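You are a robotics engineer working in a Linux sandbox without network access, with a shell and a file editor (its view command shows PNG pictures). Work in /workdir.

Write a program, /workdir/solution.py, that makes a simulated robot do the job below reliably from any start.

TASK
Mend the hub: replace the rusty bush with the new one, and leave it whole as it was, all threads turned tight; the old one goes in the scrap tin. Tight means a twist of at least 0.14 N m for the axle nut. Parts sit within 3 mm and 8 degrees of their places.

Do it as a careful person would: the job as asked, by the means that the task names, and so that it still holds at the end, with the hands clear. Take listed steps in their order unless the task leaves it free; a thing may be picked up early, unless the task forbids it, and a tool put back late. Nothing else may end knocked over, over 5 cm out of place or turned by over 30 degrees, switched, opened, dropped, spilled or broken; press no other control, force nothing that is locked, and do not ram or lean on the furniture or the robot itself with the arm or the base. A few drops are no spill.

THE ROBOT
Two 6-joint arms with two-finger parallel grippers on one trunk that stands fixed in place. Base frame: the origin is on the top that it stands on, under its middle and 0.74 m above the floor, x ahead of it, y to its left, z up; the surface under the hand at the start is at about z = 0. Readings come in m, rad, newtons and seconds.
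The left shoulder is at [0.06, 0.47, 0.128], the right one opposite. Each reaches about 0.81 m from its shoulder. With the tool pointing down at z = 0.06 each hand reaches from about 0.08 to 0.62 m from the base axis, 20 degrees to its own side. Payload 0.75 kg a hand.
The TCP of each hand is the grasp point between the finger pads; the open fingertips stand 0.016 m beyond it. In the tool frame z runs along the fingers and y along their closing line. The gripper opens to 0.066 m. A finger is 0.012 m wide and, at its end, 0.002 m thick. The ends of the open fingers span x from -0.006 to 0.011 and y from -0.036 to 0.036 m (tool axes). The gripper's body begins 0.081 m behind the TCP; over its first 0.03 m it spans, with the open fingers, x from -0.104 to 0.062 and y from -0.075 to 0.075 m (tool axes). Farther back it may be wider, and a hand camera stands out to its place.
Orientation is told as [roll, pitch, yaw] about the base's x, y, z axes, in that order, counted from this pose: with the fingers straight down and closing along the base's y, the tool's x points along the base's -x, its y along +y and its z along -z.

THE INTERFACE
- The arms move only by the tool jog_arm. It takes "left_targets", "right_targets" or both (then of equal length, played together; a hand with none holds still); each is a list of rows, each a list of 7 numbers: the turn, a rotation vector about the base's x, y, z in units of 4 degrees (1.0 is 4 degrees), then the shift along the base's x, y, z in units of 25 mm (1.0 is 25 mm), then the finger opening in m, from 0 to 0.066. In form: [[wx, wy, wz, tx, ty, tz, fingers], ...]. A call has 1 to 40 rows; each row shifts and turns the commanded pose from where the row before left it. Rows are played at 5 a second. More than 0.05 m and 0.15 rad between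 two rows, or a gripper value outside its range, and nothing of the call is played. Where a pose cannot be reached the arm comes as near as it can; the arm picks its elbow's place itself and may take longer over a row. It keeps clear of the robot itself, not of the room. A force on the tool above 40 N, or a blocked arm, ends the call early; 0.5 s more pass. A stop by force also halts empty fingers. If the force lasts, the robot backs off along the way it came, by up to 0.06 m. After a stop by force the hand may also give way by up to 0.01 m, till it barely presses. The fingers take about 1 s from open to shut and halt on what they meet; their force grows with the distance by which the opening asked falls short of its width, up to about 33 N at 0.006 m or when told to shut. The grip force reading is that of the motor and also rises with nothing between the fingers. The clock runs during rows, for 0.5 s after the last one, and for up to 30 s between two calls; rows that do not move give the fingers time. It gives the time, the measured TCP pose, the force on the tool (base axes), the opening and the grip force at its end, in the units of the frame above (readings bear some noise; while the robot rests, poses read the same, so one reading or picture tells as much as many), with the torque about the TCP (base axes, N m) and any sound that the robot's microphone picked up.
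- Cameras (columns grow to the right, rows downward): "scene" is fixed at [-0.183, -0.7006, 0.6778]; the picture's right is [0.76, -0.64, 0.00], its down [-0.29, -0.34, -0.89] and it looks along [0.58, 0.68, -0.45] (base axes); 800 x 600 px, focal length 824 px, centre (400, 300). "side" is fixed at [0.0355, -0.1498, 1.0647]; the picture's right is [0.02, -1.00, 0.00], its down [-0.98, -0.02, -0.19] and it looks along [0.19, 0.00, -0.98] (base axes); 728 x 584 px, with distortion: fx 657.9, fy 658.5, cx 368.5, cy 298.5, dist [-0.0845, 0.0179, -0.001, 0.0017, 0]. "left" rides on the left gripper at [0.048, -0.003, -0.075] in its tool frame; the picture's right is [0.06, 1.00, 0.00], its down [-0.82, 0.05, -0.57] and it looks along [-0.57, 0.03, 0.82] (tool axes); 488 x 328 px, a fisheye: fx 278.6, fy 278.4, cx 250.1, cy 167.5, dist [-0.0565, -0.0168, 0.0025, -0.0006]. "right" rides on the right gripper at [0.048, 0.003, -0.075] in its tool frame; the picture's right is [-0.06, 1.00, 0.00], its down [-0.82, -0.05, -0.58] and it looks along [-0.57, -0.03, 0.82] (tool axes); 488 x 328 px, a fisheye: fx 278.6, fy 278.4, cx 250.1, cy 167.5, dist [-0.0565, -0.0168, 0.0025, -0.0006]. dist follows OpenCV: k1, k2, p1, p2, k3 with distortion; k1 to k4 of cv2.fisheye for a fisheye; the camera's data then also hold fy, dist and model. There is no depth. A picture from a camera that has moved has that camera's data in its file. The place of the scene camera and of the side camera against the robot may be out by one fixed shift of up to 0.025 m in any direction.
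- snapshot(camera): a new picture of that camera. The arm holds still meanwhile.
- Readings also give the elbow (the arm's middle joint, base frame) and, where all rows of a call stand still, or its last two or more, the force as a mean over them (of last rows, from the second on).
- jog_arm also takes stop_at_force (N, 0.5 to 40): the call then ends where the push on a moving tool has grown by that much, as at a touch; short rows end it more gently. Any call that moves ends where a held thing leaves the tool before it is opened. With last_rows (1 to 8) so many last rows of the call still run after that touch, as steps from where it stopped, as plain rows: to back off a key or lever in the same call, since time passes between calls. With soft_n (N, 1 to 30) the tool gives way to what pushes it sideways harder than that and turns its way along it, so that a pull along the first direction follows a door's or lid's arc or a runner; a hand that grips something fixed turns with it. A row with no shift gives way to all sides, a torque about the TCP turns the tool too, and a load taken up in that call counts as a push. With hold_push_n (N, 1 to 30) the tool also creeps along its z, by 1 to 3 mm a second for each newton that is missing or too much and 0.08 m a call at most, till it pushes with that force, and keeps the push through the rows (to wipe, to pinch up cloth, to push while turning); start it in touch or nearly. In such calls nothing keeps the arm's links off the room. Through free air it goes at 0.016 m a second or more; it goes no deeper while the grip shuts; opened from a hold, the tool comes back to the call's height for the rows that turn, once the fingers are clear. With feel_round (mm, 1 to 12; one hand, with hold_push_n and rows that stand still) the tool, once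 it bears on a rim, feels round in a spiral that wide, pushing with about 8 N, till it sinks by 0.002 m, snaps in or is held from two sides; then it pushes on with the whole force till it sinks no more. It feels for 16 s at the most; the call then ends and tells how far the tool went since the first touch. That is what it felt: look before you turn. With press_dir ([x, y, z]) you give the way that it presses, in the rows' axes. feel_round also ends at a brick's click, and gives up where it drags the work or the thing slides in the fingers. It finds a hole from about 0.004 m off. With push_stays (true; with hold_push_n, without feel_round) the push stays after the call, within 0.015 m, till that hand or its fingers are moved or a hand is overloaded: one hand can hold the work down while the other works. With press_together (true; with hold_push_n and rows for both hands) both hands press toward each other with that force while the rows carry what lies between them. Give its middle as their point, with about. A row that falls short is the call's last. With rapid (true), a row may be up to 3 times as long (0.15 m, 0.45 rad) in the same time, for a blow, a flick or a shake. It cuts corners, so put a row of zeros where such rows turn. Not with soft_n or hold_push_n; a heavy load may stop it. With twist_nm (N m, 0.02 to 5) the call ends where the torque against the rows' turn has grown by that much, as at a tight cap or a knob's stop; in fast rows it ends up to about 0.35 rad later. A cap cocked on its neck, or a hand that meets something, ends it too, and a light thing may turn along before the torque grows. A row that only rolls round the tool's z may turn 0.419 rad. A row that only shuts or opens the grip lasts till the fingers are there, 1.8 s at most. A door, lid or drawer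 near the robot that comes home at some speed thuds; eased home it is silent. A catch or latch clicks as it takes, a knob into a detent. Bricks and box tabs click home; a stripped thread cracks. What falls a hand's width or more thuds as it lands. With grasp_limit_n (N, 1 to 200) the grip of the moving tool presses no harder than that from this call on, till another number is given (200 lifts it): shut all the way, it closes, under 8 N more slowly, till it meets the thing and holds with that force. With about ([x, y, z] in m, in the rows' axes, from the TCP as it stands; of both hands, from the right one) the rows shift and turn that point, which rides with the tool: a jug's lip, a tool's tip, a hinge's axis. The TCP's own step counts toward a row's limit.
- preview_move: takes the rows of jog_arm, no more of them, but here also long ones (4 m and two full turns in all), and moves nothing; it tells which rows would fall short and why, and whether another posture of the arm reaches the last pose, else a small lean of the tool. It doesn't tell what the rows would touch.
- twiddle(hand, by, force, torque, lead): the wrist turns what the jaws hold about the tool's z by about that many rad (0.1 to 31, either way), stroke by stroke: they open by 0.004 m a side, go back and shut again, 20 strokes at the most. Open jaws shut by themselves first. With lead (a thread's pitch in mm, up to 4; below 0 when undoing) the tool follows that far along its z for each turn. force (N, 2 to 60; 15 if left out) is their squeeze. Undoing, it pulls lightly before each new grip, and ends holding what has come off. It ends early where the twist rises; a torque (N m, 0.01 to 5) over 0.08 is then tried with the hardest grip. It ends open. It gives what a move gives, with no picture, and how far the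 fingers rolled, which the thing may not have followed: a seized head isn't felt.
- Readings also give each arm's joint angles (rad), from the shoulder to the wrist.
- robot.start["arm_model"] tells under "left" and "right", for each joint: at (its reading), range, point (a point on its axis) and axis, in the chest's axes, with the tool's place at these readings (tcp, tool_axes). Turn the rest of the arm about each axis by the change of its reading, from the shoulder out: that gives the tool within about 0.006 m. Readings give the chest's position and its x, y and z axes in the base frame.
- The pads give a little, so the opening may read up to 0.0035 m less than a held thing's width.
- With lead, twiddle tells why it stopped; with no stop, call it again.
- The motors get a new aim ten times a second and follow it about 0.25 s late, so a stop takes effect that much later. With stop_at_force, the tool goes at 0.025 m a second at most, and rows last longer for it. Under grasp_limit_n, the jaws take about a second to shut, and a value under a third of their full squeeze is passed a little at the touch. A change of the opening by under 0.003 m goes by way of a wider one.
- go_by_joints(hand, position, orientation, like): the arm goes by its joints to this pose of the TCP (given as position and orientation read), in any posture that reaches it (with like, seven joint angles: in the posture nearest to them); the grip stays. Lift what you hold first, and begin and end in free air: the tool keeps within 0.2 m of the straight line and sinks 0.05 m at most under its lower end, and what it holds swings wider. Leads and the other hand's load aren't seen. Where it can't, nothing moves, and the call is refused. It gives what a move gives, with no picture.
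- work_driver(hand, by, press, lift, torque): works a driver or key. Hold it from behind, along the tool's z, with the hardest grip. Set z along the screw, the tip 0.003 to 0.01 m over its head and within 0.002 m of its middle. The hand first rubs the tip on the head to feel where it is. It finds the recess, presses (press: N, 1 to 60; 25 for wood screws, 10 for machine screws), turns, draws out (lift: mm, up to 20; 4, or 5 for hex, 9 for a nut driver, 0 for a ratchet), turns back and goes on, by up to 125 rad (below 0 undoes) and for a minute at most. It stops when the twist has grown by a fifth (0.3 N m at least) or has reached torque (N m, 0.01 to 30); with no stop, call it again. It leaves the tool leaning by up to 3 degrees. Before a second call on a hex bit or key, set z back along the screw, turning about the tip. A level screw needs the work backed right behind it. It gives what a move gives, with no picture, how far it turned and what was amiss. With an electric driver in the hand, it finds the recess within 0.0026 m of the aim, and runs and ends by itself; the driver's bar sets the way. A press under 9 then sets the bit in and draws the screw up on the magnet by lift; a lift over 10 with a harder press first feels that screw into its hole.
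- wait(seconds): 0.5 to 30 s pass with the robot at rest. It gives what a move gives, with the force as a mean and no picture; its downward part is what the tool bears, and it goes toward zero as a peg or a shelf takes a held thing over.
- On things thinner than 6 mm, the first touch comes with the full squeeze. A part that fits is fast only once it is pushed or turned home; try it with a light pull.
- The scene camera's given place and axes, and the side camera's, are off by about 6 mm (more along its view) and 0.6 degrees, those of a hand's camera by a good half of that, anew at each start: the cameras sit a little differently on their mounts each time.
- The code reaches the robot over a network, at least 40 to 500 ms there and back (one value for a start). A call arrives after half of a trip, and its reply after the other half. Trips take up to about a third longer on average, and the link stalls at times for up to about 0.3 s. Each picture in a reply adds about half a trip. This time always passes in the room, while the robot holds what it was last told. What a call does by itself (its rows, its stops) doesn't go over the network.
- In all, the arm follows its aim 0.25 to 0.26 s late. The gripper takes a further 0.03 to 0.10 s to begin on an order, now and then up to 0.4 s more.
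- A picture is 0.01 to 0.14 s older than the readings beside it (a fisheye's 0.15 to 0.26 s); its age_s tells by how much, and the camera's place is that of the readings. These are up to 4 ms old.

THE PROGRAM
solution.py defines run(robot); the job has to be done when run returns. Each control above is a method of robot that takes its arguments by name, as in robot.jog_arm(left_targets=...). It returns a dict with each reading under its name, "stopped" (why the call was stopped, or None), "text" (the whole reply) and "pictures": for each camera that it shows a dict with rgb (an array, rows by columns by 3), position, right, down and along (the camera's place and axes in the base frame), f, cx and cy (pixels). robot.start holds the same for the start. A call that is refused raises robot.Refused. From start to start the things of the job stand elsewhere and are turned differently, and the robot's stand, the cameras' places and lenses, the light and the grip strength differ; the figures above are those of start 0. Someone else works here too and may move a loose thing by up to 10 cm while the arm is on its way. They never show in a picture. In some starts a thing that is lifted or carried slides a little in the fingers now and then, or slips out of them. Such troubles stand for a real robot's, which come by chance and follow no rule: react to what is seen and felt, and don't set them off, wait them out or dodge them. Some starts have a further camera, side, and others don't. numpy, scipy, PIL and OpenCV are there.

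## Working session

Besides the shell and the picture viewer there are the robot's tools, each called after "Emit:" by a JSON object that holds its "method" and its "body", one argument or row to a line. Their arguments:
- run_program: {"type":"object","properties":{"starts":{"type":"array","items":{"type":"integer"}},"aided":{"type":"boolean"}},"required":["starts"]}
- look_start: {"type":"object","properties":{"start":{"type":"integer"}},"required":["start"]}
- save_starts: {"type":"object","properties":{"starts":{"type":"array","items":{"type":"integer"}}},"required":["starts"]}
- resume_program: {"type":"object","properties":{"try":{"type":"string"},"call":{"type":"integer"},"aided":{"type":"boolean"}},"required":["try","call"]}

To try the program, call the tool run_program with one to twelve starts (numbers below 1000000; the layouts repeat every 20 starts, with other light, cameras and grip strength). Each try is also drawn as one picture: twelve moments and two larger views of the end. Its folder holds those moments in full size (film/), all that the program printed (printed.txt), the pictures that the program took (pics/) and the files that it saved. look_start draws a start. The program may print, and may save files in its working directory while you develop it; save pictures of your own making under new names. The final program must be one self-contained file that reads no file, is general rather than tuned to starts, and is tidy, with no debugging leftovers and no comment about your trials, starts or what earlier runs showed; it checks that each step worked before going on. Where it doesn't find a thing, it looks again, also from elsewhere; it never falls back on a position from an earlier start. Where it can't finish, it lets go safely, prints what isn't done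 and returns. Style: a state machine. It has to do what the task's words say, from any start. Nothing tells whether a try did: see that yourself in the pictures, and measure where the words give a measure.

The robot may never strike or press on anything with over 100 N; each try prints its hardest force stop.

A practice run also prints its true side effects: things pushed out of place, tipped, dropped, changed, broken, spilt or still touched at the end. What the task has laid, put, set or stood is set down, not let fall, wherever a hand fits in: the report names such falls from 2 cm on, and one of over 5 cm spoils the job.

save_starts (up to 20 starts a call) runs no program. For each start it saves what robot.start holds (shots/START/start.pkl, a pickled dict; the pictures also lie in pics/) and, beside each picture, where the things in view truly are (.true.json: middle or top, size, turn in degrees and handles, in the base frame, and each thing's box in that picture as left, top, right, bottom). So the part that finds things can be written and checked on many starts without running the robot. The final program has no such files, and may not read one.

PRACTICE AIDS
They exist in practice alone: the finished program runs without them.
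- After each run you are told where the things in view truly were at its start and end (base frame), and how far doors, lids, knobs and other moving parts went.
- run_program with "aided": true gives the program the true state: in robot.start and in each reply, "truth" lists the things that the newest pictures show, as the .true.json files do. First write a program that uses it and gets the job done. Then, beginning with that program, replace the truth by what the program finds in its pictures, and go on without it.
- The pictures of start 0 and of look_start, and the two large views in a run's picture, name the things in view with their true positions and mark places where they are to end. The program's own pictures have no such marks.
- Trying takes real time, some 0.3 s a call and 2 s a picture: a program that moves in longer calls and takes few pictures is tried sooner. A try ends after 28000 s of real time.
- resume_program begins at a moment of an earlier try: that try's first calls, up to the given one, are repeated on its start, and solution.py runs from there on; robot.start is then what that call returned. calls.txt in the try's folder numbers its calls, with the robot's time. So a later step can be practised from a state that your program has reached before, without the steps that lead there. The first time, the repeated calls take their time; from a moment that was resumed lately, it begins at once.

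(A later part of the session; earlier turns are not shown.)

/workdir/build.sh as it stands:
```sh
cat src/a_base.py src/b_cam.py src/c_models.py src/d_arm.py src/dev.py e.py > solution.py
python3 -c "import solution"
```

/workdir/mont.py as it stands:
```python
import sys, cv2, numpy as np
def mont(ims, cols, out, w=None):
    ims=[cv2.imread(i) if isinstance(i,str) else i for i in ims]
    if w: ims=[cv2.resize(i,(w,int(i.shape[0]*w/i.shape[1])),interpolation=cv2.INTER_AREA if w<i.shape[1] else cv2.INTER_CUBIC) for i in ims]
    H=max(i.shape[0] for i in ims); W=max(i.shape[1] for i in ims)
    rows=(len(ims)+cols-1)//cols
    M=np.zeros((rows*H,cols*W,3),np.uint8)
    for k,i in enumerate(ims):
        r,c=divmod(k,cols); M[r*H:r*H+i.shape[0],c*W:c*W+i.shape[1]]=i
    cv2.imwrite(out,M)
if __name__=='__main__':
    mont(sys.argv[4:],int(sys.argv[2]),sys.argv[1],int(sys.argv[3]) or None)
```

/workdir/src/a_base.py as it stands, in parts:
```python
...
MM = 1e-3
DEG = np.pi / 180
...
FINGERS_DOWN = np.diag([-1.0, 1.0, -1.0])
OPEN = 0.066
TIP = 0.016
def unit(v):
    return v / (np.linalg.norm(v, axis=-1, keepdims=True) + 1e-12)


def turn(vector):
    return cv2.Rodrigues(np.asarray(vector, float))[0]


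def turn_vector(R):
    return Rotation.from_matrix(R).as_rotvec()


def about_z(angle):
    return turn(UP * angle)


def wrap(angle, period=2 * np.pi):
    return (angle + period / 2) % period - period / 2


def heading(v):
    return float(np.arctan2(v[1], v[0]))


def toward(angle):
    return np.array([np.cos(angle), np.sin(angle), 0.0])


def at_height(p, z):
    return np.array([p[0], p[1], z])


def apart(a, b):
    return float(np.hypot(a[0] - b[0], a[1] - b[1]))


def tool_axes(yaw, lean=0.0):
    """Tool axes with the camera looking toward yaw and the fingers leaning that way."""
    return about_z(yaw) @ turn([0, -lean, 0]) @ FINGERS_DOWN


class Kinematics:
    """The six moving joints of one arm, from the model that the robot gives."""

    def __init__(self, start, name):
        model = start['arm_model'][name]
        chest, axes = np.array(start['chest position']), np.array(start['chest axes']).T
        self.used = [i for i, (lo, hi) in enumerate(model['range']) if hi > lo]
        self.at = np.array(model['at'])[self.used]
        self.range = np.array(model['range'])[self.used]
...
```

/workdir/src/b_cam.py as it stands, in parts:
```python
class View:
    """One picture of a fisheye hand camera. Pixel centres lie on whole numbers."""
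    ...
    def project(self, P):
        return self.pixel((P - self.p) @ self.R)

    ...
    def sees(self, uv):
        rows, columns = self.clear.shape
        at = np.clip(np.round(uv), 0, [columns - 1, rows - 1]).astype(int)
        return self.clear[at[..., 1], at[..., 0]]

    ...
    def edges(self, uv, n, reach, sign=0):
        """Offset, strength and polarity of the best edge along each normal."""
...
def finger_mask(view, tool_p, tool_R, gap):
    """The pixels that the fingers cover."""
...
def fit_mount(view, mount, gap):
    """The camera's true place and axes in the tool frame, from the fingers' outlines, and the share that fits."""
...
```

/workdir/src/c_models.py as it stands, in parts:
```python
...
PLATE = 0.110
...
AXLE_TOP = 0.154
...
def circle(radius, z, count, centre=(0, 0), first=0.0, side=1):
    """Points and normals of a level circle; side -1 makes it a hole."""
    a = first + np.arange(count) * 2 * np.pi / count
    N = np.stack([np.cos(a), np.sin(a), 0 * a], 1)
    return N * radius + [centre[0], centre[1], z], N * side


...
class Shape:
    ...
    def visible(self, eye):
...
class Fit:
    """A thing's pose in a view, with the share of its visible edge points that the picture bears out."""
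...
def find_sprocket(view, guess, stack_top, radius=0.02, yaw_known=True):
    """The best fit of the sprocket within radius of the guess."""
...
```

```bash
cd /workdir && mkdir -p old && cp -r src old/src1 && python3 - <<'E'
import re
s=open('src/a_base.py').read()
i=s.index('class Kinematics:')
s=s[:i]+'''class Setback(Exception):
    """A step did not work out."""


class Kinematics:
    """The six moving joints of one arm, from the model that the robot gives."""

    def __init__(self, start, name):
        model = start['arm_model'][name]
        chest, axes = np.array(start['chest position']), np.array(start['chest axes']).T
        self.used = [i for i, (lo, hi) in enumerate(model['range']) if hi > lo]
        self.at = np.array(model['at'])[self.used]
        self.points = np.array(model['point'])[self.used] @ axes.T + chest
        self.axes = unit(np.array(model['axis'])[self.used] @ axes.T)
        self.tcp = axes @ model['tcp'] + chest
        self.tool = axes @ Rotation.from_matrix(np.array(model['tool_axes']).T).as_matrix()
        self.shoulder, elbow, wrist = self.points[[1, 2, 4]]
        upper, fore = elbow - self.shoulder, wrist - elbow
        self.hand = np.linalg.norm(self.tcp - wrist)
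        self.span = np.linalg.norm(upper) + np.linalg.norm(fore)
        self.straight = self.at[2] - np.arctan2(np.cross(upper, fore) @ self.axes[2], upper @ fore)
        self.facing = heading(wrist - self.shoulder)
        self.roll_sign = np.sign(self.axes[5] @ self.tool[:, 2])
        self.low, self.high = (np.array(model['range'])[self.used] + [0.17, -0.17]).T
        self.low[2] = self.straight + 0.2

    def forward(self, q):
        """TCP, tool axes and Jacobian (shift over turn)."""
        R, t = np.eye(3), np.zeros(3)
        points, axes = [], []
        for point, axis, angle in zip(self.points, self.axes, q - self.at):
            points.append(R @ point + t)
            axes.append(R @ axis)
            R = R @ turn(axis * angle)
            t = points[-1] - R @ point
        p = R @ self.tcp + t
        return p, R @ self.tool, np.vstack([np.cross(axes, p - np.array(points)).T, np.array(axes).T])

    def error(self, q, p, R):
        now, axes, J = self.forward(q)
        return np.r_[p - now, turn_vector(R @ axes.T)], J

    def inverse(self, p, R, q=None):
        """The joints for a pose, near q or else with the elbow up; None if there are none."""
        if self.stretch(p, R) >= 1:
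            return None
        fresh = q is None
        if fresh:
            swing = wrap(self.bearing(p - R[:, 2] * self.hand) - self.facing) * self.axes[0, 2]
            q = np.array([self.at[0] + swing, 0, 1.4, 0, 1.5, 0])
            q[5] = self.roll_sign * heading(self.forward(q)[1].T @ R[:, 0])
        for _ in range(60):
            error, J = self.error(q, p, R)
            if np.abs(error).max() < 1e-6:
                return np.r_[q[:5], wrap(q[5])] if fresh else q
            step = np.linalg.solve(J.T @ J + 1e-7 * np.eye(6), J.T @ error)
            q = q + step * min(1.0, 0.25 / np.abs(step).max())
            q[2] = max(q[2], self.straight + 0.01)
        return None

    def stretch(self, p, R):
        """Distance from shoulder to wrist as a share of the straight arm."""
        return np.linalg.norm(p - R[:, 2] * self.hand - self.shoulder) / self.span

    def bearing(self, p):
        return heading(p - self.shoulder)
'''
open('src/a_base.py','w').write(s)
E
cat > src/d_arm.py <<'E'


def hand_points(opening):
    """Points on the fingers, the gripper's body and its camera, in tool axes."""
    points = [(x, side * (opening / 2 + y), TIP - h) for h in np.linspace(0, 0.09, 16) for side in (-1, 1)
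              for x in np.linspace(-0.002 - 0.29 * h, 0.009 + 0.21 * h, 6) for y in (0.065 * h, 0.002 + 0.39 * h)]
    points += [(x, y, z) for x in np.linspace(-0.104, 0.062, 14) for y in np.linspace(-0.075, 0.075, 13)
               for z in (-0.081, -0.111)]
    points += [(x, y, z) for x, z in ((0.035, -0.08), (0.05, -0.07), (0.066, -0.06), (0.08, -0.08))
               for y in np.linspace(-0.021, 0.021, 5)]
    return np.array(points)


class Arm:
    """One arm. Poses given to it and told by it are true ones: its readings, corrected by what its camera sees.

    Each joint sags under the arm's weight and sticks within a band round its command. The arm keeps track of the
    commanded pose (aim) and learns the edges of these bands, so that it leads each joint by what its friction takes.
    """

    BAND = np.array([0.0025, 0.015, 0.006, 0.004, 0.003, 0.003])
    SAG = np.array([0, -0.018, -0.009, 0, 0.001, 0])

    def __init__(self, rig, name):
        self.rig, self.name = rig, name
        self.kin = Kinematics(rig.state, name)
        self.offsets, self.shift = np.zeros(6), np.zeros(3)
        self.opening = OPEN
        self.aim = p, R = self.read()
        self.edges = self.SAG + np.stack([-self.BAND, self.BAND])
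        view = View(rig.state['pictures'][name])
        self.told_mount = self.mount = (R.T @ (view.p - p), R.T @ view.R)
        self.part = None
        self.update()

    def value(self, key):
        return self.rig.state[self.name + '_' + key]

    def read(self):
        axes = Rotation.from_euler('xyz', self.value('orientation')).as_matrix() @ FINGERS_DOWN
        return np.array(self.value('position')), axes

    def update(self):
        """Joints and true pose from the newest readings."""
        q = np.array(self.value('joint angles'))[self.kin.used]
        error, J = self.kin.error(q, *self.read())
        weighted = J.T * [30, 30, 30, 1, 1, 1]
        self.q = q + np.linalg.solve(weighted @ J + np.eye(6), weighted @ error)
        self.p, self.R = self.pose(self.q)
        self.gap = self.value('finger_gap')

    def pose(self, q):
        p, R, _ = self.kin.forward(q + self.offsets)
        return p + self.shift, R

    def joints(self, p, R, near=None):
        """The joint readings for a true pose; None if it is out of reach."""
        q = self.kin.inverse(p - self.shift, R, None if near is None else near + self.offsets)
        if q is not None and np.all((q - self.offsets > self.kin.low) & (q - self.offsets < self.kin.high)):
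            return q - self.offsets
        return None

    def stretch(self, p, R):
        return self.kin.stretch(p - self.shift, R)

    def look(self):
        """A new picture, with the camera where it truly is as far as known, and the fingers masked."""
        view = View(self.rig.call('snapshot', camera=self.name)['pictures'][self.name])
        view.p, view.R = self.p + self.R @ self.mount[0], self.R @ self.mount[1]
        view.clear &= ~finger_mask(view, self.p, self.R, self.gap)
        return view

    def correct(self, seen, true):
        """Take over the correction under which a thing seen at one pose lies at its true pose."""
        change = true.R @ seen.R.T
        p, R = true.p + change @ (self.p - seen.p), change @ self.R
        for _ in range(3):
            error, J = self.kin.error(self.q + self.offsets, p, R)
            spread = J[3:].T * np.array([1, 1, 0.3, 1, 1, 1])[:, None]
            self.offsets = self.offsets + spread @ np.linalg.solve(J[3:] @ spread, error[3:])
        self.shift = p - self.kin.forward(self.q + self.offsets)[0]
        self.update()

    def play(self, poses, **options):
        """Command these poses (as read, not corrected) one row after the other."""
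        for first in range(0, len(poses), 40):
            rows = []
            for p, R in poses[first:first + 40]:
                step = np.r_[turn_vector(R @ self.aim[1].T) / (4 * DEG), (p - self.aim[0]) / 0.025]
                rows.append([float(v) for v in step] + [self.opening])
                self.aim = p, R
            reply = self.rig.call('jog_arm', **{self.name + '_targets': rows}, **options)
            if reply['stopped'] or 'out of reach' in reply['text']:
                self.aim = self.read()
                return False
        return True

    def start(self, p, R):
        """Go by the joints, which makes the commanded pose known."""
        angles = Rotation.from_matrix(R @ FINGERS_DOWN).as_euler('xyz')
        self.rig.call('go_by_joints', hand=self.name, position=p.tolist(), orientation=angles.tolist())
        self.aim = p, R

    def follow(self, path, free=True):
        """Run through these joint readings, each joint led by its friction, and leave each in the middle of its band."""
        before, goal = self.q, path[-1]
        steps = np.diff(np.vstack([before, path]), axis=0)
        ways = np.sign(steps) * (np.abs(steps).sum(0) > 0.001)
        middle = self.edges.mean(0)
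        leads = middle + ways * (self.edges[1] - middle)
        commands = [before + leads[0], *(path + leads), goal + leads[-1], goal + leads[-1], goal + middle]
        done = self.play([self.kin.forward(command)[:2] for command in commands])
        if done and free:
            self.learn(self.q - (before if len(path) < 2 else path[-2]), goal + leads[-1] - self.q, ways[-1])
        return done

    def learn(self, moved, lag, ways):
        for j in np.flatnonzero(ways):
            side = int(ways[j] > 0)
            change = lag[j] - self.edges[side, j]
            if moved[j] * ways[j] > 0.001:
                self.edges[side, j] += 0.7 * change
            else:
                self.edges[side, j] += max(change * ways[j], 0.001) * ways[j]
            self.edges[1 - side, j] = self.edges[side, j] - ways[j] * np.clip(
                self.edges[1, j] - self.edges[0, j], self.BAND[j] * 0.5, self.BAND[j] * 5)

    def line(self, q, p, R, speed):
        """Joint readings along the straight line from q to a pose."""
        goal = self.joints(p, R)
        if goal is None:
            raise Setback(f'the {self.name} arm cannot reach {np.round(p, 3)}')
        first = self.pose(q)[0]
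        count = int(max(np.linalg.norm(p - first) / speed, np.abs(goal - q).sum() / 0.2, np.abs(goal - q).max() / 0.1)) + 1
        path = []
        for share in np.arange(1, count + 1) / count:
            between = q + (goal - q) * share
            straight = self.joints(first + (p - first) * share, self.pose(between)[1], between)
            path.append(between if straight is None else straight)
        return path

    def move(self, p, R, speed=0.03, free=True):
        return self.follow(np.array(self.line(self.q, p, R, speed)), free)

    def nudge(self, p, R):
        """A small correction that leaves the stiff shoulder alone and lets the tool tip a little instead."""
        error, J = self.kin.error(self.q + self.offsets, p - self.shift, R)
        weight = np.array([1, 1, 1, 0.03, 0.03, 0.05])
        J[:, 1] = 0
        return self.follow((self.q + np.linalg.lstsq(J * weight[:, None], error * weight, rcond=1e-6)[0])[None])

    def settle(self, p, R, within=0.6 * MM, tries=4):
        for _ in range(tries):
            miss, askew = np.linalg.norm(self.p - p), np.linalg.norm(turn_vector(R @ self.R.T))
            if miss < within and askew < 1.0 * DEG:
                return
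            if miss < 3 * MM and askew < 1.0 * DEG:
                self.nudge(p, R)
            else:
                self.move(p, R)

    def roll(self, angle, step=0.4, **options):
        """Turn the last joint alone; a positive angle is anticlockwise from above."""
        p, R = self.aim
        count = int(abs(angle) / step) + 1
        return self.play([(p, R @ about_z(-angle * k / count)) for k in range(1, count + 1)], **options)

    def fingers(self, opening):
        self.opening = float(np.clip(opening, 0, OPEN))
        self.play([self.aim] * 2)


class Rig:
    """The robot with its newest readings."""

    def __init__(self, robot):
        self.robot = robot
        self.state = dict(robot.start)
        self.left, self.right = Arm(self, 'left'), Arm(self, 'right')

    def call(self, control, **arguments):
        reply = getattr(self.robot, control)(**arguments)
        self.state.update(reply)
        self.left.update()
        self.right.update()
        return reply
E
cat > src/dev.py <<'E'


import pickle
np.set_printoptions(precision=4, suppress=True, linewidth=200)
_look = Arm.look
_n = [0]
def _dev_look(self):
    v = _look(self)
    d = {k: x for k, x in v.__dict__.items() if k in ('focal', 'middle', 'dist', 'p', 'R')}
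    d['clear'] = np.packbits(v.clear)
    pickle.dump(dict(view=d, arm=self.name, tool=(self.p, self.R), q=self.q, state={k: x for k, x in self.rig.state.items() if k not in ('pictures', 'text', 'arm_model')}, shift=self.shift, offsets=self.offsets, mount=self.mount), open(f'snap{_n[0]:03d}.pkl', 'wb'))
    cv2.imwrite(f'snap{_n[0]:03d}.png', v.rgb[..., ::-1]); v.number = _n[0]; _n[0] += 1
    return v
Arm.look = _dev_look
_call = Rig.call
_c = [0]
def angles(R): return np.round(np.degrees(Rotation.from_matrix(R @ FINGERS_DOWN).as_euler('xyz')), 1)
def _dev_call(self, control, **a):
    r = _call(self, control, **a); _c[0] += 1
    h = a.get('hand') or a.get('camera') or ('left' if 'left_targets' in a else 'right')
    if h not in ('left', 'right'): h = 'left'
    s = self.state; arm = getattr(self, h)
    extra = {k: v for k, v in r.items() if not k.startswith(('left', 'right', 'chest', 'stops so')) and k not in ('stopped', 'text', 'time', 'pictures', 'truth', 'taken')}
    with open('trace.txt', 'a') as f:
        if control == 'snapshot': print(_c[0], f'snap{_n[0]}', h[0], file=f)
        else: print(_c[0], f"{s['time']:.0f}", h[0], np.round(arm.p * 1000, 1), angles(arm.R), 'F', np.round(s[h + '_contact_force']).astype(int), 'Tz', s[h + '_torque'][2], 'gap', round(s[h + '_finger_gap'] * 1000, 1),
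              {k: v for k, v in a.items() if 'targets' not in k and k not in ('hand', 'camera', 'position', 'orientation')} or '', r.get('stopped') or '', extra or '', 'OUT OF REACH ' + r['text'][-300:] if 'out of reach' in r['text'] else '', file=f)
    return r
Rig.call = _dev_call
_follow = Arm.follow
def _dev_follow(self, path, free=True):
    d = dict(call=_c[0] + 1, arm=self.name, before=self.q, path=np.array(path), edges=self.edges.copy(), free=free, part=getattr(self.part, 'name', None), goal=self.pose(path[-1])[0])
    r = _follow(self, path, free)
    d.update(after=self.q, p=self.p, F=self.value('contact_force'), T=self.value('torque'), done=r)
    with open('moves.pkl', 'ab') as f: pickle.dump(d, f)
    return r
Arm.follow = _dev_follow
def note(*a):
    with open('trace.txt', 'a') as f: print('   #', *a, file=f)
def say(*a):
    print(f'[{_c[0]}]', *a); note(*a)
def truth(rig, name):
    return [t for t in rig.state.get('truth', []) if t['name'] == name]
def true_fit(rig, name, z):
    t = truth(rig, name)[0]
    return Fit([t['centre'][0], t['centre'][1], z], about_z(t['yaw'] * DEG))
def tell(rig, *names):
    for n in names:
        for t in truth(rig, n): note(n, t['centre'], 'yaw', t['yaw'], 'tilt', t.get('tilt'), t.get('foot_top_z'))
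E
cat > e.py <<'E'


def look_at(arm, point, distance=0.25):
    for lean in sorted(np.arange(-30, 50, 5) * DEG, key=abs):
        R = tool_axes(arm.kin.bearing(point), lean)
        p = point - R @ (arm.mount[0] + distance * np.array([-np.sin(22 * DEG), 0, np.cos(22 * DEG)]))
        if arm.stretch(p, R) < 0.96 and apart(p, arm.kin.shoulder) > 0.2 and arm.joints(p, R) is not None: break
    if min(p[2], arm.p[2]) < 0.2 and apart(p, arm.p) > 0.05:
        if arm.p[2] < 0.2: 
            up = at_height(arm.p, 0.21) - 0.05 * toward(arm.kin.bearing(arm.p)) * (arm.stretch(at_height(arm.p, 0.21), arm.R) > 0.97)
            arm.move(up, arm.R)
        if p[2] < 0.2: arm.move(at_height(p, 0.21) - 0.05 * toward(arm.kin.bearing(p)) * (arm.stretch(at_height(p, 0.21), R) > 0.97), R)
    arm.move(p, R)
    return arm.look()


def run(robot):
    rig = Rig(robot); L, Rr = rig.left, rig.right
    hub = true_fit(rig, 'gold sprocket', PLATE); bush = np.array(truth(rig, 'bush')[0]['centre'])
    home = lambda a: (np.array([0.26, 0.3 * np.sign(a.kin.shoulder[1]), 0.27]), tool_axes(-0.7 * np.sign(a.kin.shoulder[1])))
    for a in (L, Rr):
        a.start(*home(a))
        a.mount, share = fit_mount(View(rig.robot.start['pictures'][a.name]), a.told_mount, OPEN)
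        v = a.look(); m2, s2 = fit_mount(v, a.told_mount, a.gap)
        say(a.name, round(share, 2), round(s2, 2), np.round((m2[0] - a.mount[0]) * 1000, 1), np.round(turn_vector(m2[1] @ a.mount[1].T) / DEG, 2))
    for a in (Rr, L):
        look_at(a, np.array([0.34, 0, PLATE]), 0.25)
        for d in (0.19, 0.16):
            v = look_at(a, hub.p, d); f = find_sprocket(v, hub, AXLE_TOP - PLATE, 0.025)
            say('fit', np.round((f.p - hub.p) * 1000, 1), np.round(turn_vector(f.R @ hub.R.T) / DEG, 1), round(f.share, 2))
            if f.share > 0.6: a.correct(f, hub)
        if a.stretch(at_height(hub.p, 0.16), tool_axes(0)) < 1.02:
            for lean in np.arange(0, 20) * DEG:
                R = tool_axes(a.kin.bearing(hub.p), lean)
                if a.stretch(at_height(hub.p, 0.18), R) < 0.988: break
            for z in (0.18, 0.165, 0.158, 0.16, 0.175):
                a.settle(at_height(hub.p, z), R); note('settled', np.round((a.p - at_height(hub.p, z)) * 1000, 1))
                if z in (0.18, 0.158):
                    f = find_sprocket(a.look(), hub, AXLE_TOP - PLATE, 0.006)
                    note('fit', np.round((f.p - hub.p) * 1000, 1), np.round(turn_vector(f.R @ hub.R.T) / DEG, 1), round(f.share, 2))
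                    if f.share > 0.6: a.correct(f, hub)
        if a is Rr:
            look_at(a, np.array([0.3, -0.26, 0.006]), 0.3)
        else:
            for pt in ((0.24, 0.16), (0.36, 0.24), (0.22, 0.02)): look_at(a, np.array([*pt, 0.006]), 0.28)
            look_at(a, bush, 0.2); look_at(a, bush, 0.14)
            a.move(at_height(a.p, 0.15), a.R) if a.stretch(at_height(a.p, 0.15), a.R) < 0.98 else None
        a.move(*home(a))
E
cat > tl.py <<'E'
import pickle, numpy as np, cv2, sys, glob, os, time
np.set_printoptions(precision=4, suppress=True, linewidth=200)
src=''.join(open('/workdir/src/'+f).read() for f in sorted(os.listdir('/workdir/src')) if f.endswith('.py') and f!='dev.py')
exec(compile(src,'solution','exec'),globals())
from mont import mont
def rundir(run):
    return sorted(glob.glob(f'/workdir/runs/{run}' if 'start' in run else f'/workdir/runs/{run}*'))[0] if not run.startswith('/') else run
def load(run,n):
    f=f'{rundir(run)}/snap{n:03d}'
    d=pickle.load(open(f+'.pkl','rb'))
    v=View.__new__(View); v.__dict__.update(d['view'])
    if not hasattr(v,'rgb'):
        v.rgb=cv2.imread(f+'.png')[...,::-1].copy(); v.clear=np.unpackbits(v.clear).reshape(v.rgb.shape[:2])>0
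    v.image=v.rgb.astype(np.float32); v.meta=d
    v.truth={t['name']:t for t in d['state'].get('truth',[])}
    return v
def moves(run):
    out=[]
    with open(rundir(run)+'/moves.pkl','rb') as f:
        while True:
            try: out.append(pickle.load(f))
            except EOFError: return out
def canvas(v,k=4):
    return cv2.resize(v.rgb[...,::-1],None,fx=k,fy=k,interpolation=cv2.INTER_CUBIC)
def dots(im,v,P,col=(0,255,0),k=4,r=1):
    for u in v.project(np.asarray(P)):
        cv2.circle(im,(int(round(((u[0]+.5)*k-.5)*16)),int(round(((u[1]+.5)*k-.5)*16))),int(r*16),col,-1,cv2.LINE_AA,4)
def draw(im,v,shape,f,col=(0,255,0),k=4,r=1):
    use=shape.visible((v.p-f.p)@f.R)
    dots(im,v,shape.P[use]@f.R.T+f.p,col,k,r)
def crop(im,v,p,half,k=4):
    u=((v.project(np.asarray(p))+.5)*k).astype(int); h=half*k
    pad=cv2.copyMakeBorder(im,h,h,h,h,cv2.BORDER_CONSTANT); u=np.clip(u,0,[im.shape[1],im.shape[0]])
    return pad[u[1]:u[1]+2*h,u[0]:u[0]+2*h].copy()
def label(im,t):
    cv2.putText(im,str(t),(3,14),0,.45,(0,0,0),3); cv2.putText(im,str(t),(3,14),0,.45,(255,255,255),1); return im
E
./build.sh; python3 - <<'E'
from tl import *
class F: pass
for s in (13,19):
    f=F(); f.start=pickle.load(open(f'shots/{s}/start.pkl','rb')); rig=Rig(f)
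    for a in (rig.left,rig.right):
        print(a.kin.straight,a.kin.roll_sign,a.p-a.read()[0])
        t=time.time()
        for yaw in (0,1,-2,2.5):
            for p in ([.3,.3,.03],[.35,0.05,.15],[.15,.3,.03]):
                p=np.array(p)*[1,np.sign(a.kin.shoulder[1]),1]; print(yaw,a.joints(p,tool_axes(yaw,0.3)),end=' ') if s==13 else None
            print() if s==13 else None
        print(time.time()-t)
E
df -h /workdir | tail -1
```

```text
0.19612758964637123 -1.0 [0.0002 0.0001 0.    ]
0 [ 0.7547 -0.0819  2.4319 -0.3645  0.6019  1.0362] 0 [ 1.0683  0.4381  1.244  -0.2697  1.3209  1.1165] 0 [ 1.3912 -0.3317  2.6778 -0.4221  0.7862  1.6897] 
1 [ 0.8128  0.0709  2.2384 -0.3626  0.9384  2.0435] 1 [ 1.0685  0.6879  0.819  -0.2675  1.7735  2.032 ] 1 [ 1.3127 -0.1457  2.5032 -0.2602  1.0051  2.4764] 
-2 [ 0.4149  0.0335  2.2887  0.3981  0.8641 -1.8529] -2 [ 0.8618  0.451   1.2233  0.2781  1.3473 -1.1846] -2 [ 0.7945 -0.3695  2.7075  0.4212  0.739  -1.5105] 
2.5 None 2.5 None 2.5 [ 0.9821 -0.086   2.4367  0.1122  1.0764 -2.8692] 
0.03338289260864258
0.1957180945042171 1.0 [ 0.0001 -0.     -0.0001]
0 [ 0.7544 -0.082   2.4321 -0.3646  0.6017  1.036 ] 0 [ 1.0682  0.4376  1.245  -0.2698  1.3205  1.1165] 0 [ 1.3915 -0.332   2.6781 -0.4221  0.7864  1.6899] 
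1 [ 0.5245 -0.1058  2.4594  0.2675  0.536  -0.6893] 1 [ 0.9624  0.3374  1.402   0.0124  1.1032 -0.0422] 1 [ 1.1222 -0.4981  2.7939 -0.0688  0.5496  0.1749] 
-2 [ 0.7017  0.1879  2.0712 -0.1373  1.1582  2.7737] -2 None -2 None 
2.5 [ 0.4383  0.1101  2.1842  0.3113  1.014  -2.25  ] 2.5 [ 0.8511  0.5673  1.0302  0.2983  1.5683 -1.654 ] 2.5 [ 0.7761 -0.2615  2.6178  0.3908  0.871  -1.9909] 
0.031054019927978516
0.195449292340103 -1.0 [-0.      0.     -0.0001]
5.078315734863281e-05
0.19600575153604033 1.0 [-0.     -0.0002 -0.0001]
3.62396240234375e-05
/dev/vda        252G  1.8G   80G   3% /
```

```bash
cd /workdir && sed -i 's/        self.low\[2\] = self.straight + 0.2/        self.low[2], self.low[4] = self.straight + 0.2, 0.3/' src/a_base.py && ./build.sh
```

```text
(no output)
```

Emit:
{"method": "run_program", "body": {
  "starts": [19,7,16,8,5,10],
  "aided": true
}}

```text
start 19: the program ran to its end; ended at 128 s after 69 calls; force stops 0; side effects: none; picture: runs/015_start19/film.png
truly, at the start (base frame, m): rear wheel hub middle [0.377, 0.004, 0.083], turned -87.0 degrees; bush middle [0.211, 0.062, 0.024], turned 149.0 degrees; gold sprocket middle [0.377, 0.004, 0.105], turned -87.0 degrees; axle spacer middle [0.377, 0.004, 0.132], turned -87.0 degrees; axle nut middle [0.377, 0.004, 0.144], turned -87.0 degrees; tin top [0.362, 0.212, 0.016], turned -169.0 degrees; scrap tin middle [0.362, 0.212, 0.027], turned -169.0 degrees; grey job board middle [0.331, 0.054, 0.01], turned -91.0 degrees; rear hub leaflet middle [0.612, 0.029, 0.133], turned -90.0 degrees
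truly, at the end (base frame, m): rear wheel hub middle [0.377, 0.004, 0.083], turned -87.0 degrees; bush middle [0.211, 0.062, 0.024], turned 149.0 degrees; gold sprocket middle [0.377, 0.004, 0.105], turned -87.0 degrees; axle spacer middle [0.377, 0.004, 0.132], turned -87.0 degrees; axle nut middle [0.377, 0.004, 0.144], turned -87.0 degrees; tin top [0.362, 0.212, 0.016], turned -169.0 degrees; scrap tin middle [0.362, 0.212, 0.027], turned -169.0 degrees; brake pad carton middle [0.285, -0.48, 0.011], turned -90.0 degrees; spark plug carton middle [0.215, -0.48, 0.012], turned -90.0 degrees; fork seal carton middle [0.368, -0.48, 0.01], turned -90.0 degrees; orange t-shirt middle [0.458, 0.448, 0.044], its own corners (two of the hem, then the upper outer ends) [[0.552, 0.456, 0.003], [0.448, 0.429, 0.002], [0.539, 0.576, 0.012], [0.527, 0.388, 0.001]], the middle of its top edge [0.348, 0.479, 0.005], 12% lying open; grey job board middle [0.331, 0.054, 0.01], turned -91.0 degrees; green flat box left back ear middle [0.264, -0.589, 0.002], turned to 0.0 degrees (shut 90.0, open 0.0); green flat box left side middle [0.159, -0.589, 0.002], turned to 0.0 degrees (shut 90.0, open 0.0); green flat box left lid wing middle [0.368, -0.599, 0.002], turned to 0.0 degrees (shut 90.0, open 0.0)
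truly, parts that move: green flat box left back ear turns from 90 (shut) to 0 (open) degrees: 0 at the start, 0 to 0 on the way, 0 at the end; green flat box left side turns from 90 (shut) to 0 (open) degrees: 0 at the start, 0 to 0 on the way, 0 at the end; green flat box left lid wing turns from 90 (shut) to 0 (open) degrees: 0 at the start, 0 to 0 on the way, 0 at the end
[2] left 0.99 0.98 [ 0.1 -0.1 -0.2] [-0.02 -0.02 -0.06]
[4] right 0.97 0.97 [ 0.1  0.  -0.2] [-0.   -0.02  0.02]
[8] fit [-3.  -2.9  0.8] [0.5 1.4 0.2] 0.99
[10] fit [ 0.3  0.2 -0.5] [ 0.1 -0.   0. ] 0.98
[34] fit [ 6.  -6.2  3.1] [ 0.1 -4.4 -0.3] 0.93
[36] fit [-0.2 -0.7 -0.9] [-0.  -0.  -0.1] 0.96

start 7: the program ran to its end; ended at 101 s after 56 calls; force stops 0; side effects: none; picture: runs/015_start7/film.png
truly, at the start (base frame, m): rear wheel hub middle [0.356, 0.051, 0.083], turned -110.0 degrees; bush middle [0.171, 0.182, 0.013], turned 91.0 degrees; gold sprocket middle [0.356, 0.051, 0.105], turned -110.0 degrees; axle spacer middle [0.356, 0.051, 0.132], turned -110.0 degrees; axle nut middle [0.356, 0.051, 0.144], turned -110.0 degrees; tin top [0.358, 0.241, 0.016], turned -109.0 degrees; scrap tin middle [0.358, 0.241, 0.027], turned -109.0 degrees; grey job board middle [0.34, 0.1, 0.01], turned -90.0 degrees; brake pad carton middle [0.285, -0.43, 0.011], turned -90.0 degrees; fork seal carton middle [0.368, -0.43, 0.01], turned -90.0 degrees; spark plug carton middle [0.215, -0.43, 0.012], turned -90.0 degrees; green flat box left back ear middle [0.264, -0.54, 0.002], turned to 0.0 degrees (shut 90.0, open 0.0); green flat box left lid wing middle [0.368, -0.55, 0.002], turned to 0.0 degrees (shut 90.0, open 0.0); green flat box left side middle [0.158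, -0.539, 0.002], turned to 0.0 degrees (shut 90.0, open 0.0); green flat box back wall middle [0.264, -0.66, 0.002], turned to -0.0 degrees (shut 90.0, open 0.0); green flat box lid middle [0.365, -0.66, 0.002], turned to 0.0 degrees (shut 90.0, open 0.0)
truly, at the end (base frame, m): rear wheel hub middle [0.356, 0.051, 0.083], turned -110.0 degrees; bush middle [0.171, 0.182, 0.013], turned 91.0 degrees; bush middle [0.323, 0.035, 0.09], turned -110.0 degrees; gold sprocket middle [0.356, 0.051, 0.105], turned -110.0 degrees; axle spacer middle [0.356, 0.051, 0.132], turned -110.0 degrees; axle nut middle [0.356, 0.051, 0.144], turned -110.0 degrees; rusty bush middle [0.341, 0.084, 0.09], turned -110.0 degrees; tin top [0.358, 0.241, 0.016], turned -109.0 degrees; scrap tin middle [0.358, 0.241, 0.027], turned -109.0 degrees; spark plug carton middle [0.215, -0.43, 0.012], turned -90.0 degrees; brake pad carton middle [0.285, -0.43, 0.011], turned -90.0 degrees; fork seal carton middle [0.368, -0.43, 0.01], turned -90.0 degrees; grey job board middle [0.34, 0.1, 0.01], turned -90.0 degrees; orange t-shirt middle [0.458, 0.497, 0.044], its own corners (two of the hem, then the upper outer ends) [[0.552, 0.505, 0.003], [0.448, 0.479, 0.002], [0.539, 0.626, 0.012], [0.527, 0.438, 0.001]], the middle of its top edge [0.348, 0.529, 0.005], 12% lying open; green flat box left back ear middle [0.264, -0.54, 0.002], turned to 0.0 degrees (shut 90.0, open 0.0); green flat box left side middle [0.158, -0.539, 0.002], turned to 0.0 degrees (shut 90.0, open 0.0)
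truly, parts that move: green flat box left back ear turns from 90 (shut) to 0 (open) degrees: 0 at the start, 0 to 0 on the way, 0 at the end; green flat box left lid wing turns from 90 (shut) to 0 (open) degrees: 0 at the start, 0 to 0 on the way, 0 at the end; green flat box left side turns from 90 (shut) to 0 (open) degrees: 0 at the start, 0 to 0 on the way, 0 at the end; green flat box back wall turns from 90 (shut) to 0 (open) degrees: -0 at the start, -0 to -0 on the way, -0 at the end; green flat box lid turns from 90 (shut) to 0 (open) degrees: 0 at the start, 0 to 0 on the way, 0 at the end
[2] left 0.97 0.93 [ 0.2 -0.1 -0.5] [-0.02 -0.04 -0.04]
[4] right 1.0 0.95 [ 0.2  0.  -0.4] [-0.04 -0.01  0.03]
[9] fit [  7.4 -19.2  -7.4] [-3.6  1.9 -4.3] 0.93
[11] fit [0.7 1.4 0.6] [ 0.2 -0.1  0. ] 0.91
[19] fit [-4.9 -8.8  3.8] [-2.5 -0.  -2.6] 0.87
[21] fit [ 0.1  0.1 -0.3] [ 0.1 -0.3  0. ] 0.9

start 16: the program ran to its end; ended at 92 s after 62 calls; force stops 0; side effects: none; picture: runs/015_start16/film.png
truly, at the start (base frame, m): rear wheel hub middle [0.356, -0.073, 0.083], turned -69.0 degrees; bush middle [0.163, 0.257, 0.013], turned -80.0 degrees; gold sprocket middle [0.356, -0.073, 0.105], turned -69.0 degrees; axle spacer middle [0.356, -0.073, 0.132], turned -69.0 degrees; axle nut middle [0.356, -0.073, 0.144], turned -69.0 degrees; tin top [0.315, 0.235, 0.016], turned 62.0 degrees; grey job board middle [0.33, 0.045, 0.01], turned -90.0 degrees; scrap tin middle [0.315, 0.235, 0.027], turned 62.0 degrees; rear hub leaflet middle [0.599, 0.037, 0.133], turned -85.0 degrees
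truly, at the end (base frame, m): rear wheel hub middle [0.356, -0.073, 0.083], turned -69.0 degrees; bush middle [0.371, -0.039, 0.09], turned -69.0 degrees; bush middle [0.163, 0.257, 0.013], turned -80.0 degrees; gold sprocket middle [0.356, -0.073, 0.105], turned -69.0 degrees; axle spacer middle [0.356, -0.073, 0.132], turned -69.0 degrees; axle nut middle [0.356, -0.073, 0.144], turned -69.0 degrees; rusty bush middle [0.322, -0.058, 0.09], turned -69.0 degrees; tin top [0.315, 0.235, 0.016], turned 62.0 degrees; scrap tin middle [0.315, 0.235, 0.027], turned 62.0 degrees; brake pad carton middle [0.285, -0.48, 0.011], turned -90.0 degrees; spark plug carton middle [0.215, -0.48, 0.012], turned -90.0 degrees; fork seal carton middle [0.368, -0.48, 0.01], turned -90.0 degrees; orange t-shirt middle [0.458, 0.448, 0.044], its own corners (two of the hem, then the upper outer ends) [[0.552, 0.456, 0.003], [0.448, 0.429, 0.002], [0.539, 0.576, 0.012], [0.527, 0.388, 0.001]], the middle of its top edge [0.348, 0.479, 0.005], 12% lying open; grey job board middle [0.33, 0.045, 0.01], turned -90.0 degrees; green flat box left back ear middle [0.264, -0.589, 0.002], turned to 0.0 degrees (shut 90.0, open 0.0); green flat box left side middle [0.159, -0.589, 0.002], turned to 0.0 degrees (shut 90.0, open 0.0)
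truly, parts that move: green flat box left back ear turns from 90 (shut) to 0 (open) degrees: 0 at the start, 0 to 0 on the way, 0 at the end; green flat box left side turns from 90 (shut) to 0 (open) degrees: 0 at the start, 0 to 0 on the way, 0 at the end; green flat box left lid wing turns from 90 (shut) to 0 (open) degrees: 0 at the start, 0 to 0 on the way, 0 at the end
[2] left 0.98 0.97 [ 0.1 -0.1 -0.1] [ 0.02 -0.04 -0.05]
[4] right 0.96 0.94 [ 0.2  0.  -0.3] [-0.01 -0.02  0.  ]
[8] fit [-7.8  3.9  4. ] [ 3.1  2.9 -1.4] 0.94
[10] fit [ 0.3 -0.4 -0.7] [ 0.1  0.1 -0. ] 0.94
[40] fit [-1.1  3.9  2.6] [-0.7  1.2  3. ] 0.86
[42] fit [-0.8 -0.7 -1.4] [-0.   0.2 -0.1] 0.88

start 8: the program ran to its end; ended at 96 s after 60 calls; force stops 0; side effects: none; picture: runs/015_start8/film.png
truly, at the start (base frame, m): rear wheel hub middle [0.355, -0.09, 0.083], turned -122.0 degrees; bush middle [0.174, 0.105, 0.012], turned -157.0 degrees; gold sprocket middle [0.355, -0.09, 0.105], turned -122.0 degrees; axle spacer middle [0.355, -0.09, 0.132], turned -122.0 degrees; axle nut middle [0.355, -0.09, 0.144], turned -122.0 degrees; tin top [0.381, 0.196, 0.016], turned -91.0 degrees; grey job board middle [0.347, 0.012, 0.01], turned -91.0 degrees; scrap tin middle [0.381, 0.196, 0.027], turned -91.0 degrees; rear hub leaflet middle [0.61, 0.053, 0.133], turned -91.0 degrees
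truly, at the end (base frame, m): rear wheel hub middle [0.355, -0.09, 0.083], turned -122.0 degrees; bush middle [0.174, 0.105, 0.012], turned -157.0 degrees; bush middle [0.319, -0.098, 0.09], turned -122.0 degrees; gold sprocket middle [0.355, -0.09, 0.105], turned -122.0 degrees; axle spacer middle [0.355, -0.09, 0.132], turned -122.0 degrees; axle nut middle [0.355, -0.09, 0.144], turned -122.0 degrees; rusty bush middle [0.346, -0.054, 0.09], turned -122.0 degrees; tin top [0.381, 0.196, 0.016], turned -91.0 degrees; scrap tin middle [0.381, 0.196, 0.027], turned -91.0 degrees; brake pad carton middle [0.285, -0.48, 0.011], turned -90.0 degrees; spark plug carton middle [0.215, -0.48, 0.012], turned -90.0 degrees; orange t-shirt middle [0.458, 0.448, 0.044], its own corners (two of the hem, then the upper outer ends) [[0.552, 0.456, 0.003], [0.448, 0.429, 0.002], [0.539, 0.576, 0.012], [0.527, 0.388, 0.001]], the middle of its top edge [0.348, 0.479, 0.005], 12% lying open; fork seal carton middle [0.368, -0.48, 0.01], turned -90.0 degrees; green flat box left back ear middle [0.264, -0.589, 0.002], turned to 0.0 degrees (shut 90.0, open 0.0); grey job board middle [0.347, 0.012, 0.01], turned -91.0 degrees; green flat box left side middle [0.159, -0.589, 0.002], turned to 0.0 degrees (shut 90.0, open 0.0)
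truly, parts that move: green flat box left back ear turns from 90 (shut) to 0 (open) degrees: 0 at the start, 0 to 0 on the way, 0 at the end; green flat box left side turns from 90 (shut) to 0 (open) degrees: 0 at the start, 0 to 0 on the way, 0 at the end; green flat box left lid wing turns from 90 (shut) to 0 (open) degrees: 0 at the start, 0 to 0 on the way, 0 at the end; green flat box left front ear turns from 90 (shut) to 0 (open) degrees: -0 at the start, -0 to -0 on the way, -0 at the end
[2] left 0.95 0.97 [ 0.2 -0.3 -0.2] [-0.09 -0.1  -0.11]
[4] right 0.96 0.92 [-0.  0.  0.] [ 0.01 -0.01  0.  ]
[8] fit [ 4.1 -6.7  0.7] [-2.7 -1.1 -1.2] 0.94
[10] fit [ 0.7  0.6 -0.6] [ 0.2  0.  -0. ] 0.94
[38] fit [-3.1 -2.7  3.1] [-0.7 -1.2 -0.6] 0.81
[40] fit [-0.   0.2 -0.4] [-0.2 -0.1  0.1] 0.8

start 5: the program ran to its end; ended at 128 s after 80 calls; force stops 0; side effects: none; picture: runs/015_start5/film.png
truly, at the start (base frame, m): rear wheel hub middle [0.341, -0.02, 0.083], turned -75.0 degrees; bush middle [0.211, -0.053, 0.024], turned -110.0 degrees; gold sprocket middle [0.341, -0.02, 0.105], turned -75.0 degrees; axle spacer middle [0.341, -0.02, 0.132], turned -75.0 degrees; axle nut middle [0.341, -0.02, 0.144], turned -75.0 degrees; tin top [0.368, 0.2, 0.016], turned -88.0 degrees; scrap tin middle [0.368, 0.2, 0.027], turned -88.0 degrees; grey job board middle [0.343, 0.014, 0.01], turned -88.0 degrees; rear hub leaflet middle [0.607, 0.046, 0.133], turned -92.0 degrees
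truly, at the end (base frame, m): rear wheel hub middle [0.341, -0.02, 0.083], turned -75.0 degrees; bush middle [0.211, -0.053, 0.024], turned -110.0 degrees; gold sprocket middle [0.341, -0.02, 0.105], turned -75.0 degrees; axle spacer middle [0.341, -0.02, 0.132], turned -75.0 degrees; axle nut middle [0.341, -0.02, 0.144], turned -75.0 degrees; rusty bush middle [0.309, -0.002, 0.09], turned -75.0 degrees; tin top [0.368, 0.2, 0.016], turned -88.0 degrees; scrap tin middle [0.368, 0.2, 0.027], turned -88.0 degrees; brake pad carton middle [0.285, -0.48, 0.011], turned -90.0 degrees; spark plug carton middle [0.215, -0.48, 0.012], turned -90.0 degrees; orange t-shirt middle [0.458, 0.447, 0.044], its own corners (two of the hem, then the upper outer ends) [[0.552, 0.455, 0.003], [0.448, 0.429, 0.002], [0.539, 0.576, 0.012], [0.527, 0.388, 0.001]], the middle of its top edge [0.348, 0.479, 0.005], 12% lying open; fork seal carton middle [0.368, -0.48, 0.01], turned -90.0 degrees; green flat box left back ear middle [0.264, -0.59, 0.002], turned to 0.0 degrees (shut 90.0, open 0.0); grey job board middle [0.343, 0.014, 0.01], turned -88.0 degrees; green flat box left side middle [0.158, -0.589, 0.002], turned to 0.0 degrees (shut 90.0, open 0.0); green flat box left lid wing middle [0.368, -0.6, 0.002], turned to 0.0 degrees (shut 90.0, open 0.0)
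truly, parts that move: green flat box left back ear turns from 90 (shut) to 0 (open) degrees: 0 at the start, 0 to 0 on the way, 0 at the end; green flat box left side turns from 90 (shut) to 0 (open) degrees: 0 at the start, 0 to 0 on the way, 0 at the end; green flat box left lid wing turns from 90 (shut) to 0 (open) degrees: 0 at the start, 0 to 0 on the way, 0 at the end
[2] left 0.99 0.97 [-0.3  0.1 -0.1] [ 0.08  0.16 -0.01]
[4] right 0.98 0.94 [-0.1  0.   0.1] [-0.01  0.04  0.04]
[8] fit [ 7.1 -1.2  0. ] [-1.7 -3.1  0.8] 0.97
[10] fit [-0.2  0.4 -0.2] [-0.   0.   0.1] 0.96
[40] fit [-3.5 -1.6  1.7] [-0.4 -0.8 -2. ] 0.94
[42] fit [ 0.5 -0.5 -0.5] [-0.  -0.2  0. ] 0.91

start 10: the program ran to its end; ended at 152 s after 76 calls; force stops 0; side effects: none; picture: runs/015_start10/film.png
truly, at the start (base frame, m): rear wheel hub middle [0.371, 0.008, 0.083], turned -86.0 degrees; bush middle [0.161, 0.229, 0.012], turned 23.0 degrees; gold sprocket middle [0.371, 0.008, 0.105], turned -86.0 degrees; axle spacer middle [0.371, 0.008, 0.132], turned -86.0 degrees; axle nut middle [0.371, 0.008, 0.144], turned -86.0 degrees; tin top [0.189, 0.069, 0.013], turned -90.0 degrees; scrap tin middle [0.187, 0.069, 0.023], turned -90.0 degrees; grey job board middle [0.34, 0.081, 0.01], turned -90.0 degrees; rear hub leaflet middle [0.6, 0.095, 0.133], turned -90.0 degrees; brake pad carton middle [0.285, -0.43, 0.011], turned -90.0 degrees; spark plug carton middle [0.215, -0.43, 0.012], turned -90.0 degrees
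truly, at the end (base frame, m): rear wheel hub middle [0.371, 0.008, 0.083], turned -86.0 degrees; bush middle [0.395, 0.036, 0.09], turned -86.0 degrees; bush middle [0.161, 0.229, 0.012], turned 23.0 degrees; bush middle [0.347, -0.02, 0.09], turned -86.0 degrees; gold sprocket middle [0.371, 0.008, 0.105], turned -86.0 degrees; axle spacer middle [0.371, 0.008, 0.132], turned -86.0 degrees; axle nut middle [0.371, 0.008, 0.144], turned -86.0 degrees; rusty bush middle [0.343, 0.032, 0.09], turned -86.0 degrees; tin top [0.189, 0.069, 0.013], turned -90.0 degrees; brake pad carton middle [0.285, -0.43, 0.011], turned -90.0 degrees; spark plug carton middle [0.215, -0.43, 0.012], turned -90.0 degrees; fork seal carton middle [0.368, -0.43, 0.01], turned -90.0 degrees; scrap tin middle [0.187, 0.069, 0.023], turned -90.0 degrees; orange t-shirt middle [0.458, 0.498, 0.044], its own corners (two of the hem, then the upper outer ends) [[0.552, 0.506, 0.003], [0.448, 0.479, 0.002], [0.539, 0.626, 0.012], [0.527, 0.438, 0.001]], the middle of its top edge [0.348, 0.529, 0.005], 12% lying open; grey job board middle [0.34, 0.081, 0.01], turned -90.0 degrees; green flat box left back ear middle [0.264, -0.539, 0.002], turned to 0.0 degrees (shut 90.0, open 0.0)
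truly, parts that move: green flat box left back ear turns from 90 (shut) to 0 (open) degrees: 0 at the start, 0 to 0 on the way, 0 at the end; green flat box left side turns from 90 (shut) to 0 (open) degrees: 0 at the start, 0 to 0 on the way, 0 at the end; green flat box left lid wing turns from 90 (shut) to 0 (open) degrees: 0 at the start, 0 to 0 on the way, 0 at the end; green flat box back wall turns from 90 (shut) to 0 (open) degrees: -0 at the start, -0 to -0 on the way, -0 at the end
[2] left 0.88 0.95 [ 0.  -0.1 -0.2] [-0.04  0.03 -0.02]
[4] right 0.97 0.97 [ 0.1  0.  -0.2] [-0.    0.02  0.  ]
[8] fit [ 5.8 -6.2 -4.1] [-2.5 -2.  -1.1] 0.98
[10] fit [ 0.2  0.5 -0.6] [0.1 0.  0.1] 0.97
[32] fit [-6.4 -2.5  3.2] [-2.2  1.5  0.9] 0.93
[34] fit [ 0.6 -0.6 -0.4] [-0.2 -0.1 -0. ] 0.92
```

```bash
cd /workdir && grep -h "settled\|OUT OF\|stopped" runs/015_start19/trace.txt runs/015_start10/trace.txt | tr '\n' ' ' | sed 's/ *# settled//g'; echo; cat > t.py <<'E'
from tl import *
for run in ('015_start19',):
    M=moves(run)
    for m in M:
        if m['arm']!='right': continue
        path=m['path']; goal=path[-1]; steps=np.diff(np.vstack([m['before'],path]),axis=0)
        ways=(np.sign(steps)*(np.abs(steps).sum(0)>0.001))[-1]
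        mid=m['edges'].mean(0); lead=mid+ways*(m['edges'][1]-mid)
        print(m['call'],len(path),'d',np.round((goal-m['before'])[:5]*1000).astype(int),'err',np.round((m['after']-goal)[:5]*1000,1),'lag',np.round((goal+lead-m['after'])[:5]*1000,1),'xyz',np.round((m['p']-m['goal'])*1000,1))
E
python3 t.py
```

```text
 [-0.1  0.3 -0. ] [ 0.  -0.5  2.2] [-0.   0.2  0.4] [ 0.3 -0.   0.3] [-0.4  0.3  1.5] [0.  0.1 0.1] [-0.2  0.4 -0.1] [0.5 0.  0. ] [0.1 0.7 2.9] [ 0.4 -0.1 -0.4] [-0.2  0.1  0.3] [-0.4  0.2  0.9] [-0.3 -0.2  0.3] [-0.2 -0.3 -0.3] [-0.2 -0.3 -0.3] [-0.1  0.   0.5] [0.5 0.4 1.9] [-0.   0.8  0.5] [0.2 0.4 0.4] [ 0.5 -0.6 -4.9] 
5 11 d [ 316  738 -927   -1   81] err [ 0.9 -5.5  9.2  2.1 -0.4] lag [  1.6   2.5 -24.2   1.9   4.4] xyz [-1.6 -1.  -0.1]
7 3 d [ -53   64   96   -1 -251] err [ 0.3  6.6  1.6 -1.8 -1.3] lag [-2.8 -5.8 -4.6 -2.2 -0.7] xyz [ 0.4  0.3 -4. ]
9 1 d [-13  46  -9  29 -37] err [ 1.   2.3 -7.8  0.3  8.2] lag [ -3.7  -6.  -13.6   2.2  -9.3] xyz [-0.6  0.2  1.1]
11 4 d [   9  198 -349   -2  181] err [-0.1 -0.5  5.8 -4.9 -5.8] lag [  2.   -4.8 -21.8   2.1  10.1] xyz [ 1.1 -0.3 -1.4]
12 1 d [ 0  0 -5  5  5] err [ -0.2  -0.4 -15.4   3.2   8.6] lag [ -0.5 -18.6  -4.6  -0.5  -0.3] xyz [-0.4  0.4  4.9]
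13 1 d [ 0  1 14 -3 -8] err [-0.5 -0.7  1.5  3.  -2.2] lag [ -0.2 -18.3  -5.7  -4.6  -4.4] xyz [-0.1  0.3 -0. ]
15 1 d [  0 -18  83  -3 -61] err [-0.  -2.1 10.6 -1.7 -8.7] lag [ -0.7 -30.9 -15.8  -2.8   3.6] xyz [ 0.4 -0.1 -2. ]
16 1 d [ 0  0 -7  2  6] err [ 0.3 -0.1  1.8 -1.7 -4.4] lag [ -1.  -18.2 -17.4   2.1   6.9] xyz [ 0.5  0.4 -0.4]
17 1 d [ 0  0 -2  2  4] err [ 0.  -0.4 -3.5 -1.7  6.6] lag [ -0.7 -17.9 -13.3   3.8  -1. ] xyz [-0.2 -0.9  1.2]
18 1 d [ 0  0  4  2 -7] err [ 0.  -0.1 -7.2 -1.7  7.3] lag [ -0.7 -18.2  -4.2   5.5  -7.9] xyz [ 0.  -0.5  2.2]
19 1 d [  0  -6  42   2 -34] err [-0.7  2.   1.7  3.7 -3.6] lag [ -0.1 -33.5  -5.9   1.8  -4.3] xyz [-0.   0.6 -1.6]
20 1 d [ 1  0 -5 -4  7] err [-0.3 -0.8  0.5  1.6 -1.3] lag [ -0.4 -18.1 -14.9  -5.    2.3] xyz [-0.   0.2  0.4]
22 1 d [ 1  0 -4 -2  3] err [-1.1 -0.1 -0.7  1.7 -0.3] lag [  0.3 -18.9 -14.1  -6.2   2.2] xyz [ 0.3 -0.   0.3]
23 1 d [  1  20 -86  -2  66] err [-1.2 -2.5  2.  -5.   0.9] lag [  3.2  -2.5 -16.2  -1.2   1.2] xyz [ 1.1 -1.4  0.8]
24 1 d [ 1  0  3  5 -5] err [-0.1  0.2  7.  -0.4 -5. ] lag [  3.3 -18.3 -12.4   3.3  -0.4] xyz [ 0.2 -0.  -2.2]
25 1 d [ 0  0 -7  0  5] err [ 0.2 -0.2  2.7 -1.3 -2.1] lag [ -0.3 -17.9 -18.3   1.6   3.5] xyz [ 0.1 -0.  -0.7]
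26 1 d [ 0  0 -2  1  2] err [ 0.2 -0.3 -4.5  1.8  2.8] lag [ -0.3 -17.8 -13.    1.4   0.1] xyz [-0.4  0.3  1.5]
27 4 d [  -1 -260  342    0  -82] err [-0.7  0.5 -8.5 -0.6  2.8] lag [ -2.7 -33.4  -1.8   0.2  -4.7] xyz [0.9 0.3 2.4]
28 12 d [-295 -833 1053   -3  -71] err [  1.1 -17.6  -4.7  -1.5  -4.9] lag [ -4.  -15.7   0.3  -1.2   5.9] xyz [0.4 0.3 5.9]
30 3 d [   4   54 -228    2  202] err [ 0.2 -6.2  6.3  0.7 -2.7] lag [  3.1   3.  -20.7   1.2   7.1] xyz [-1.2 -0.7 -0.2]
```

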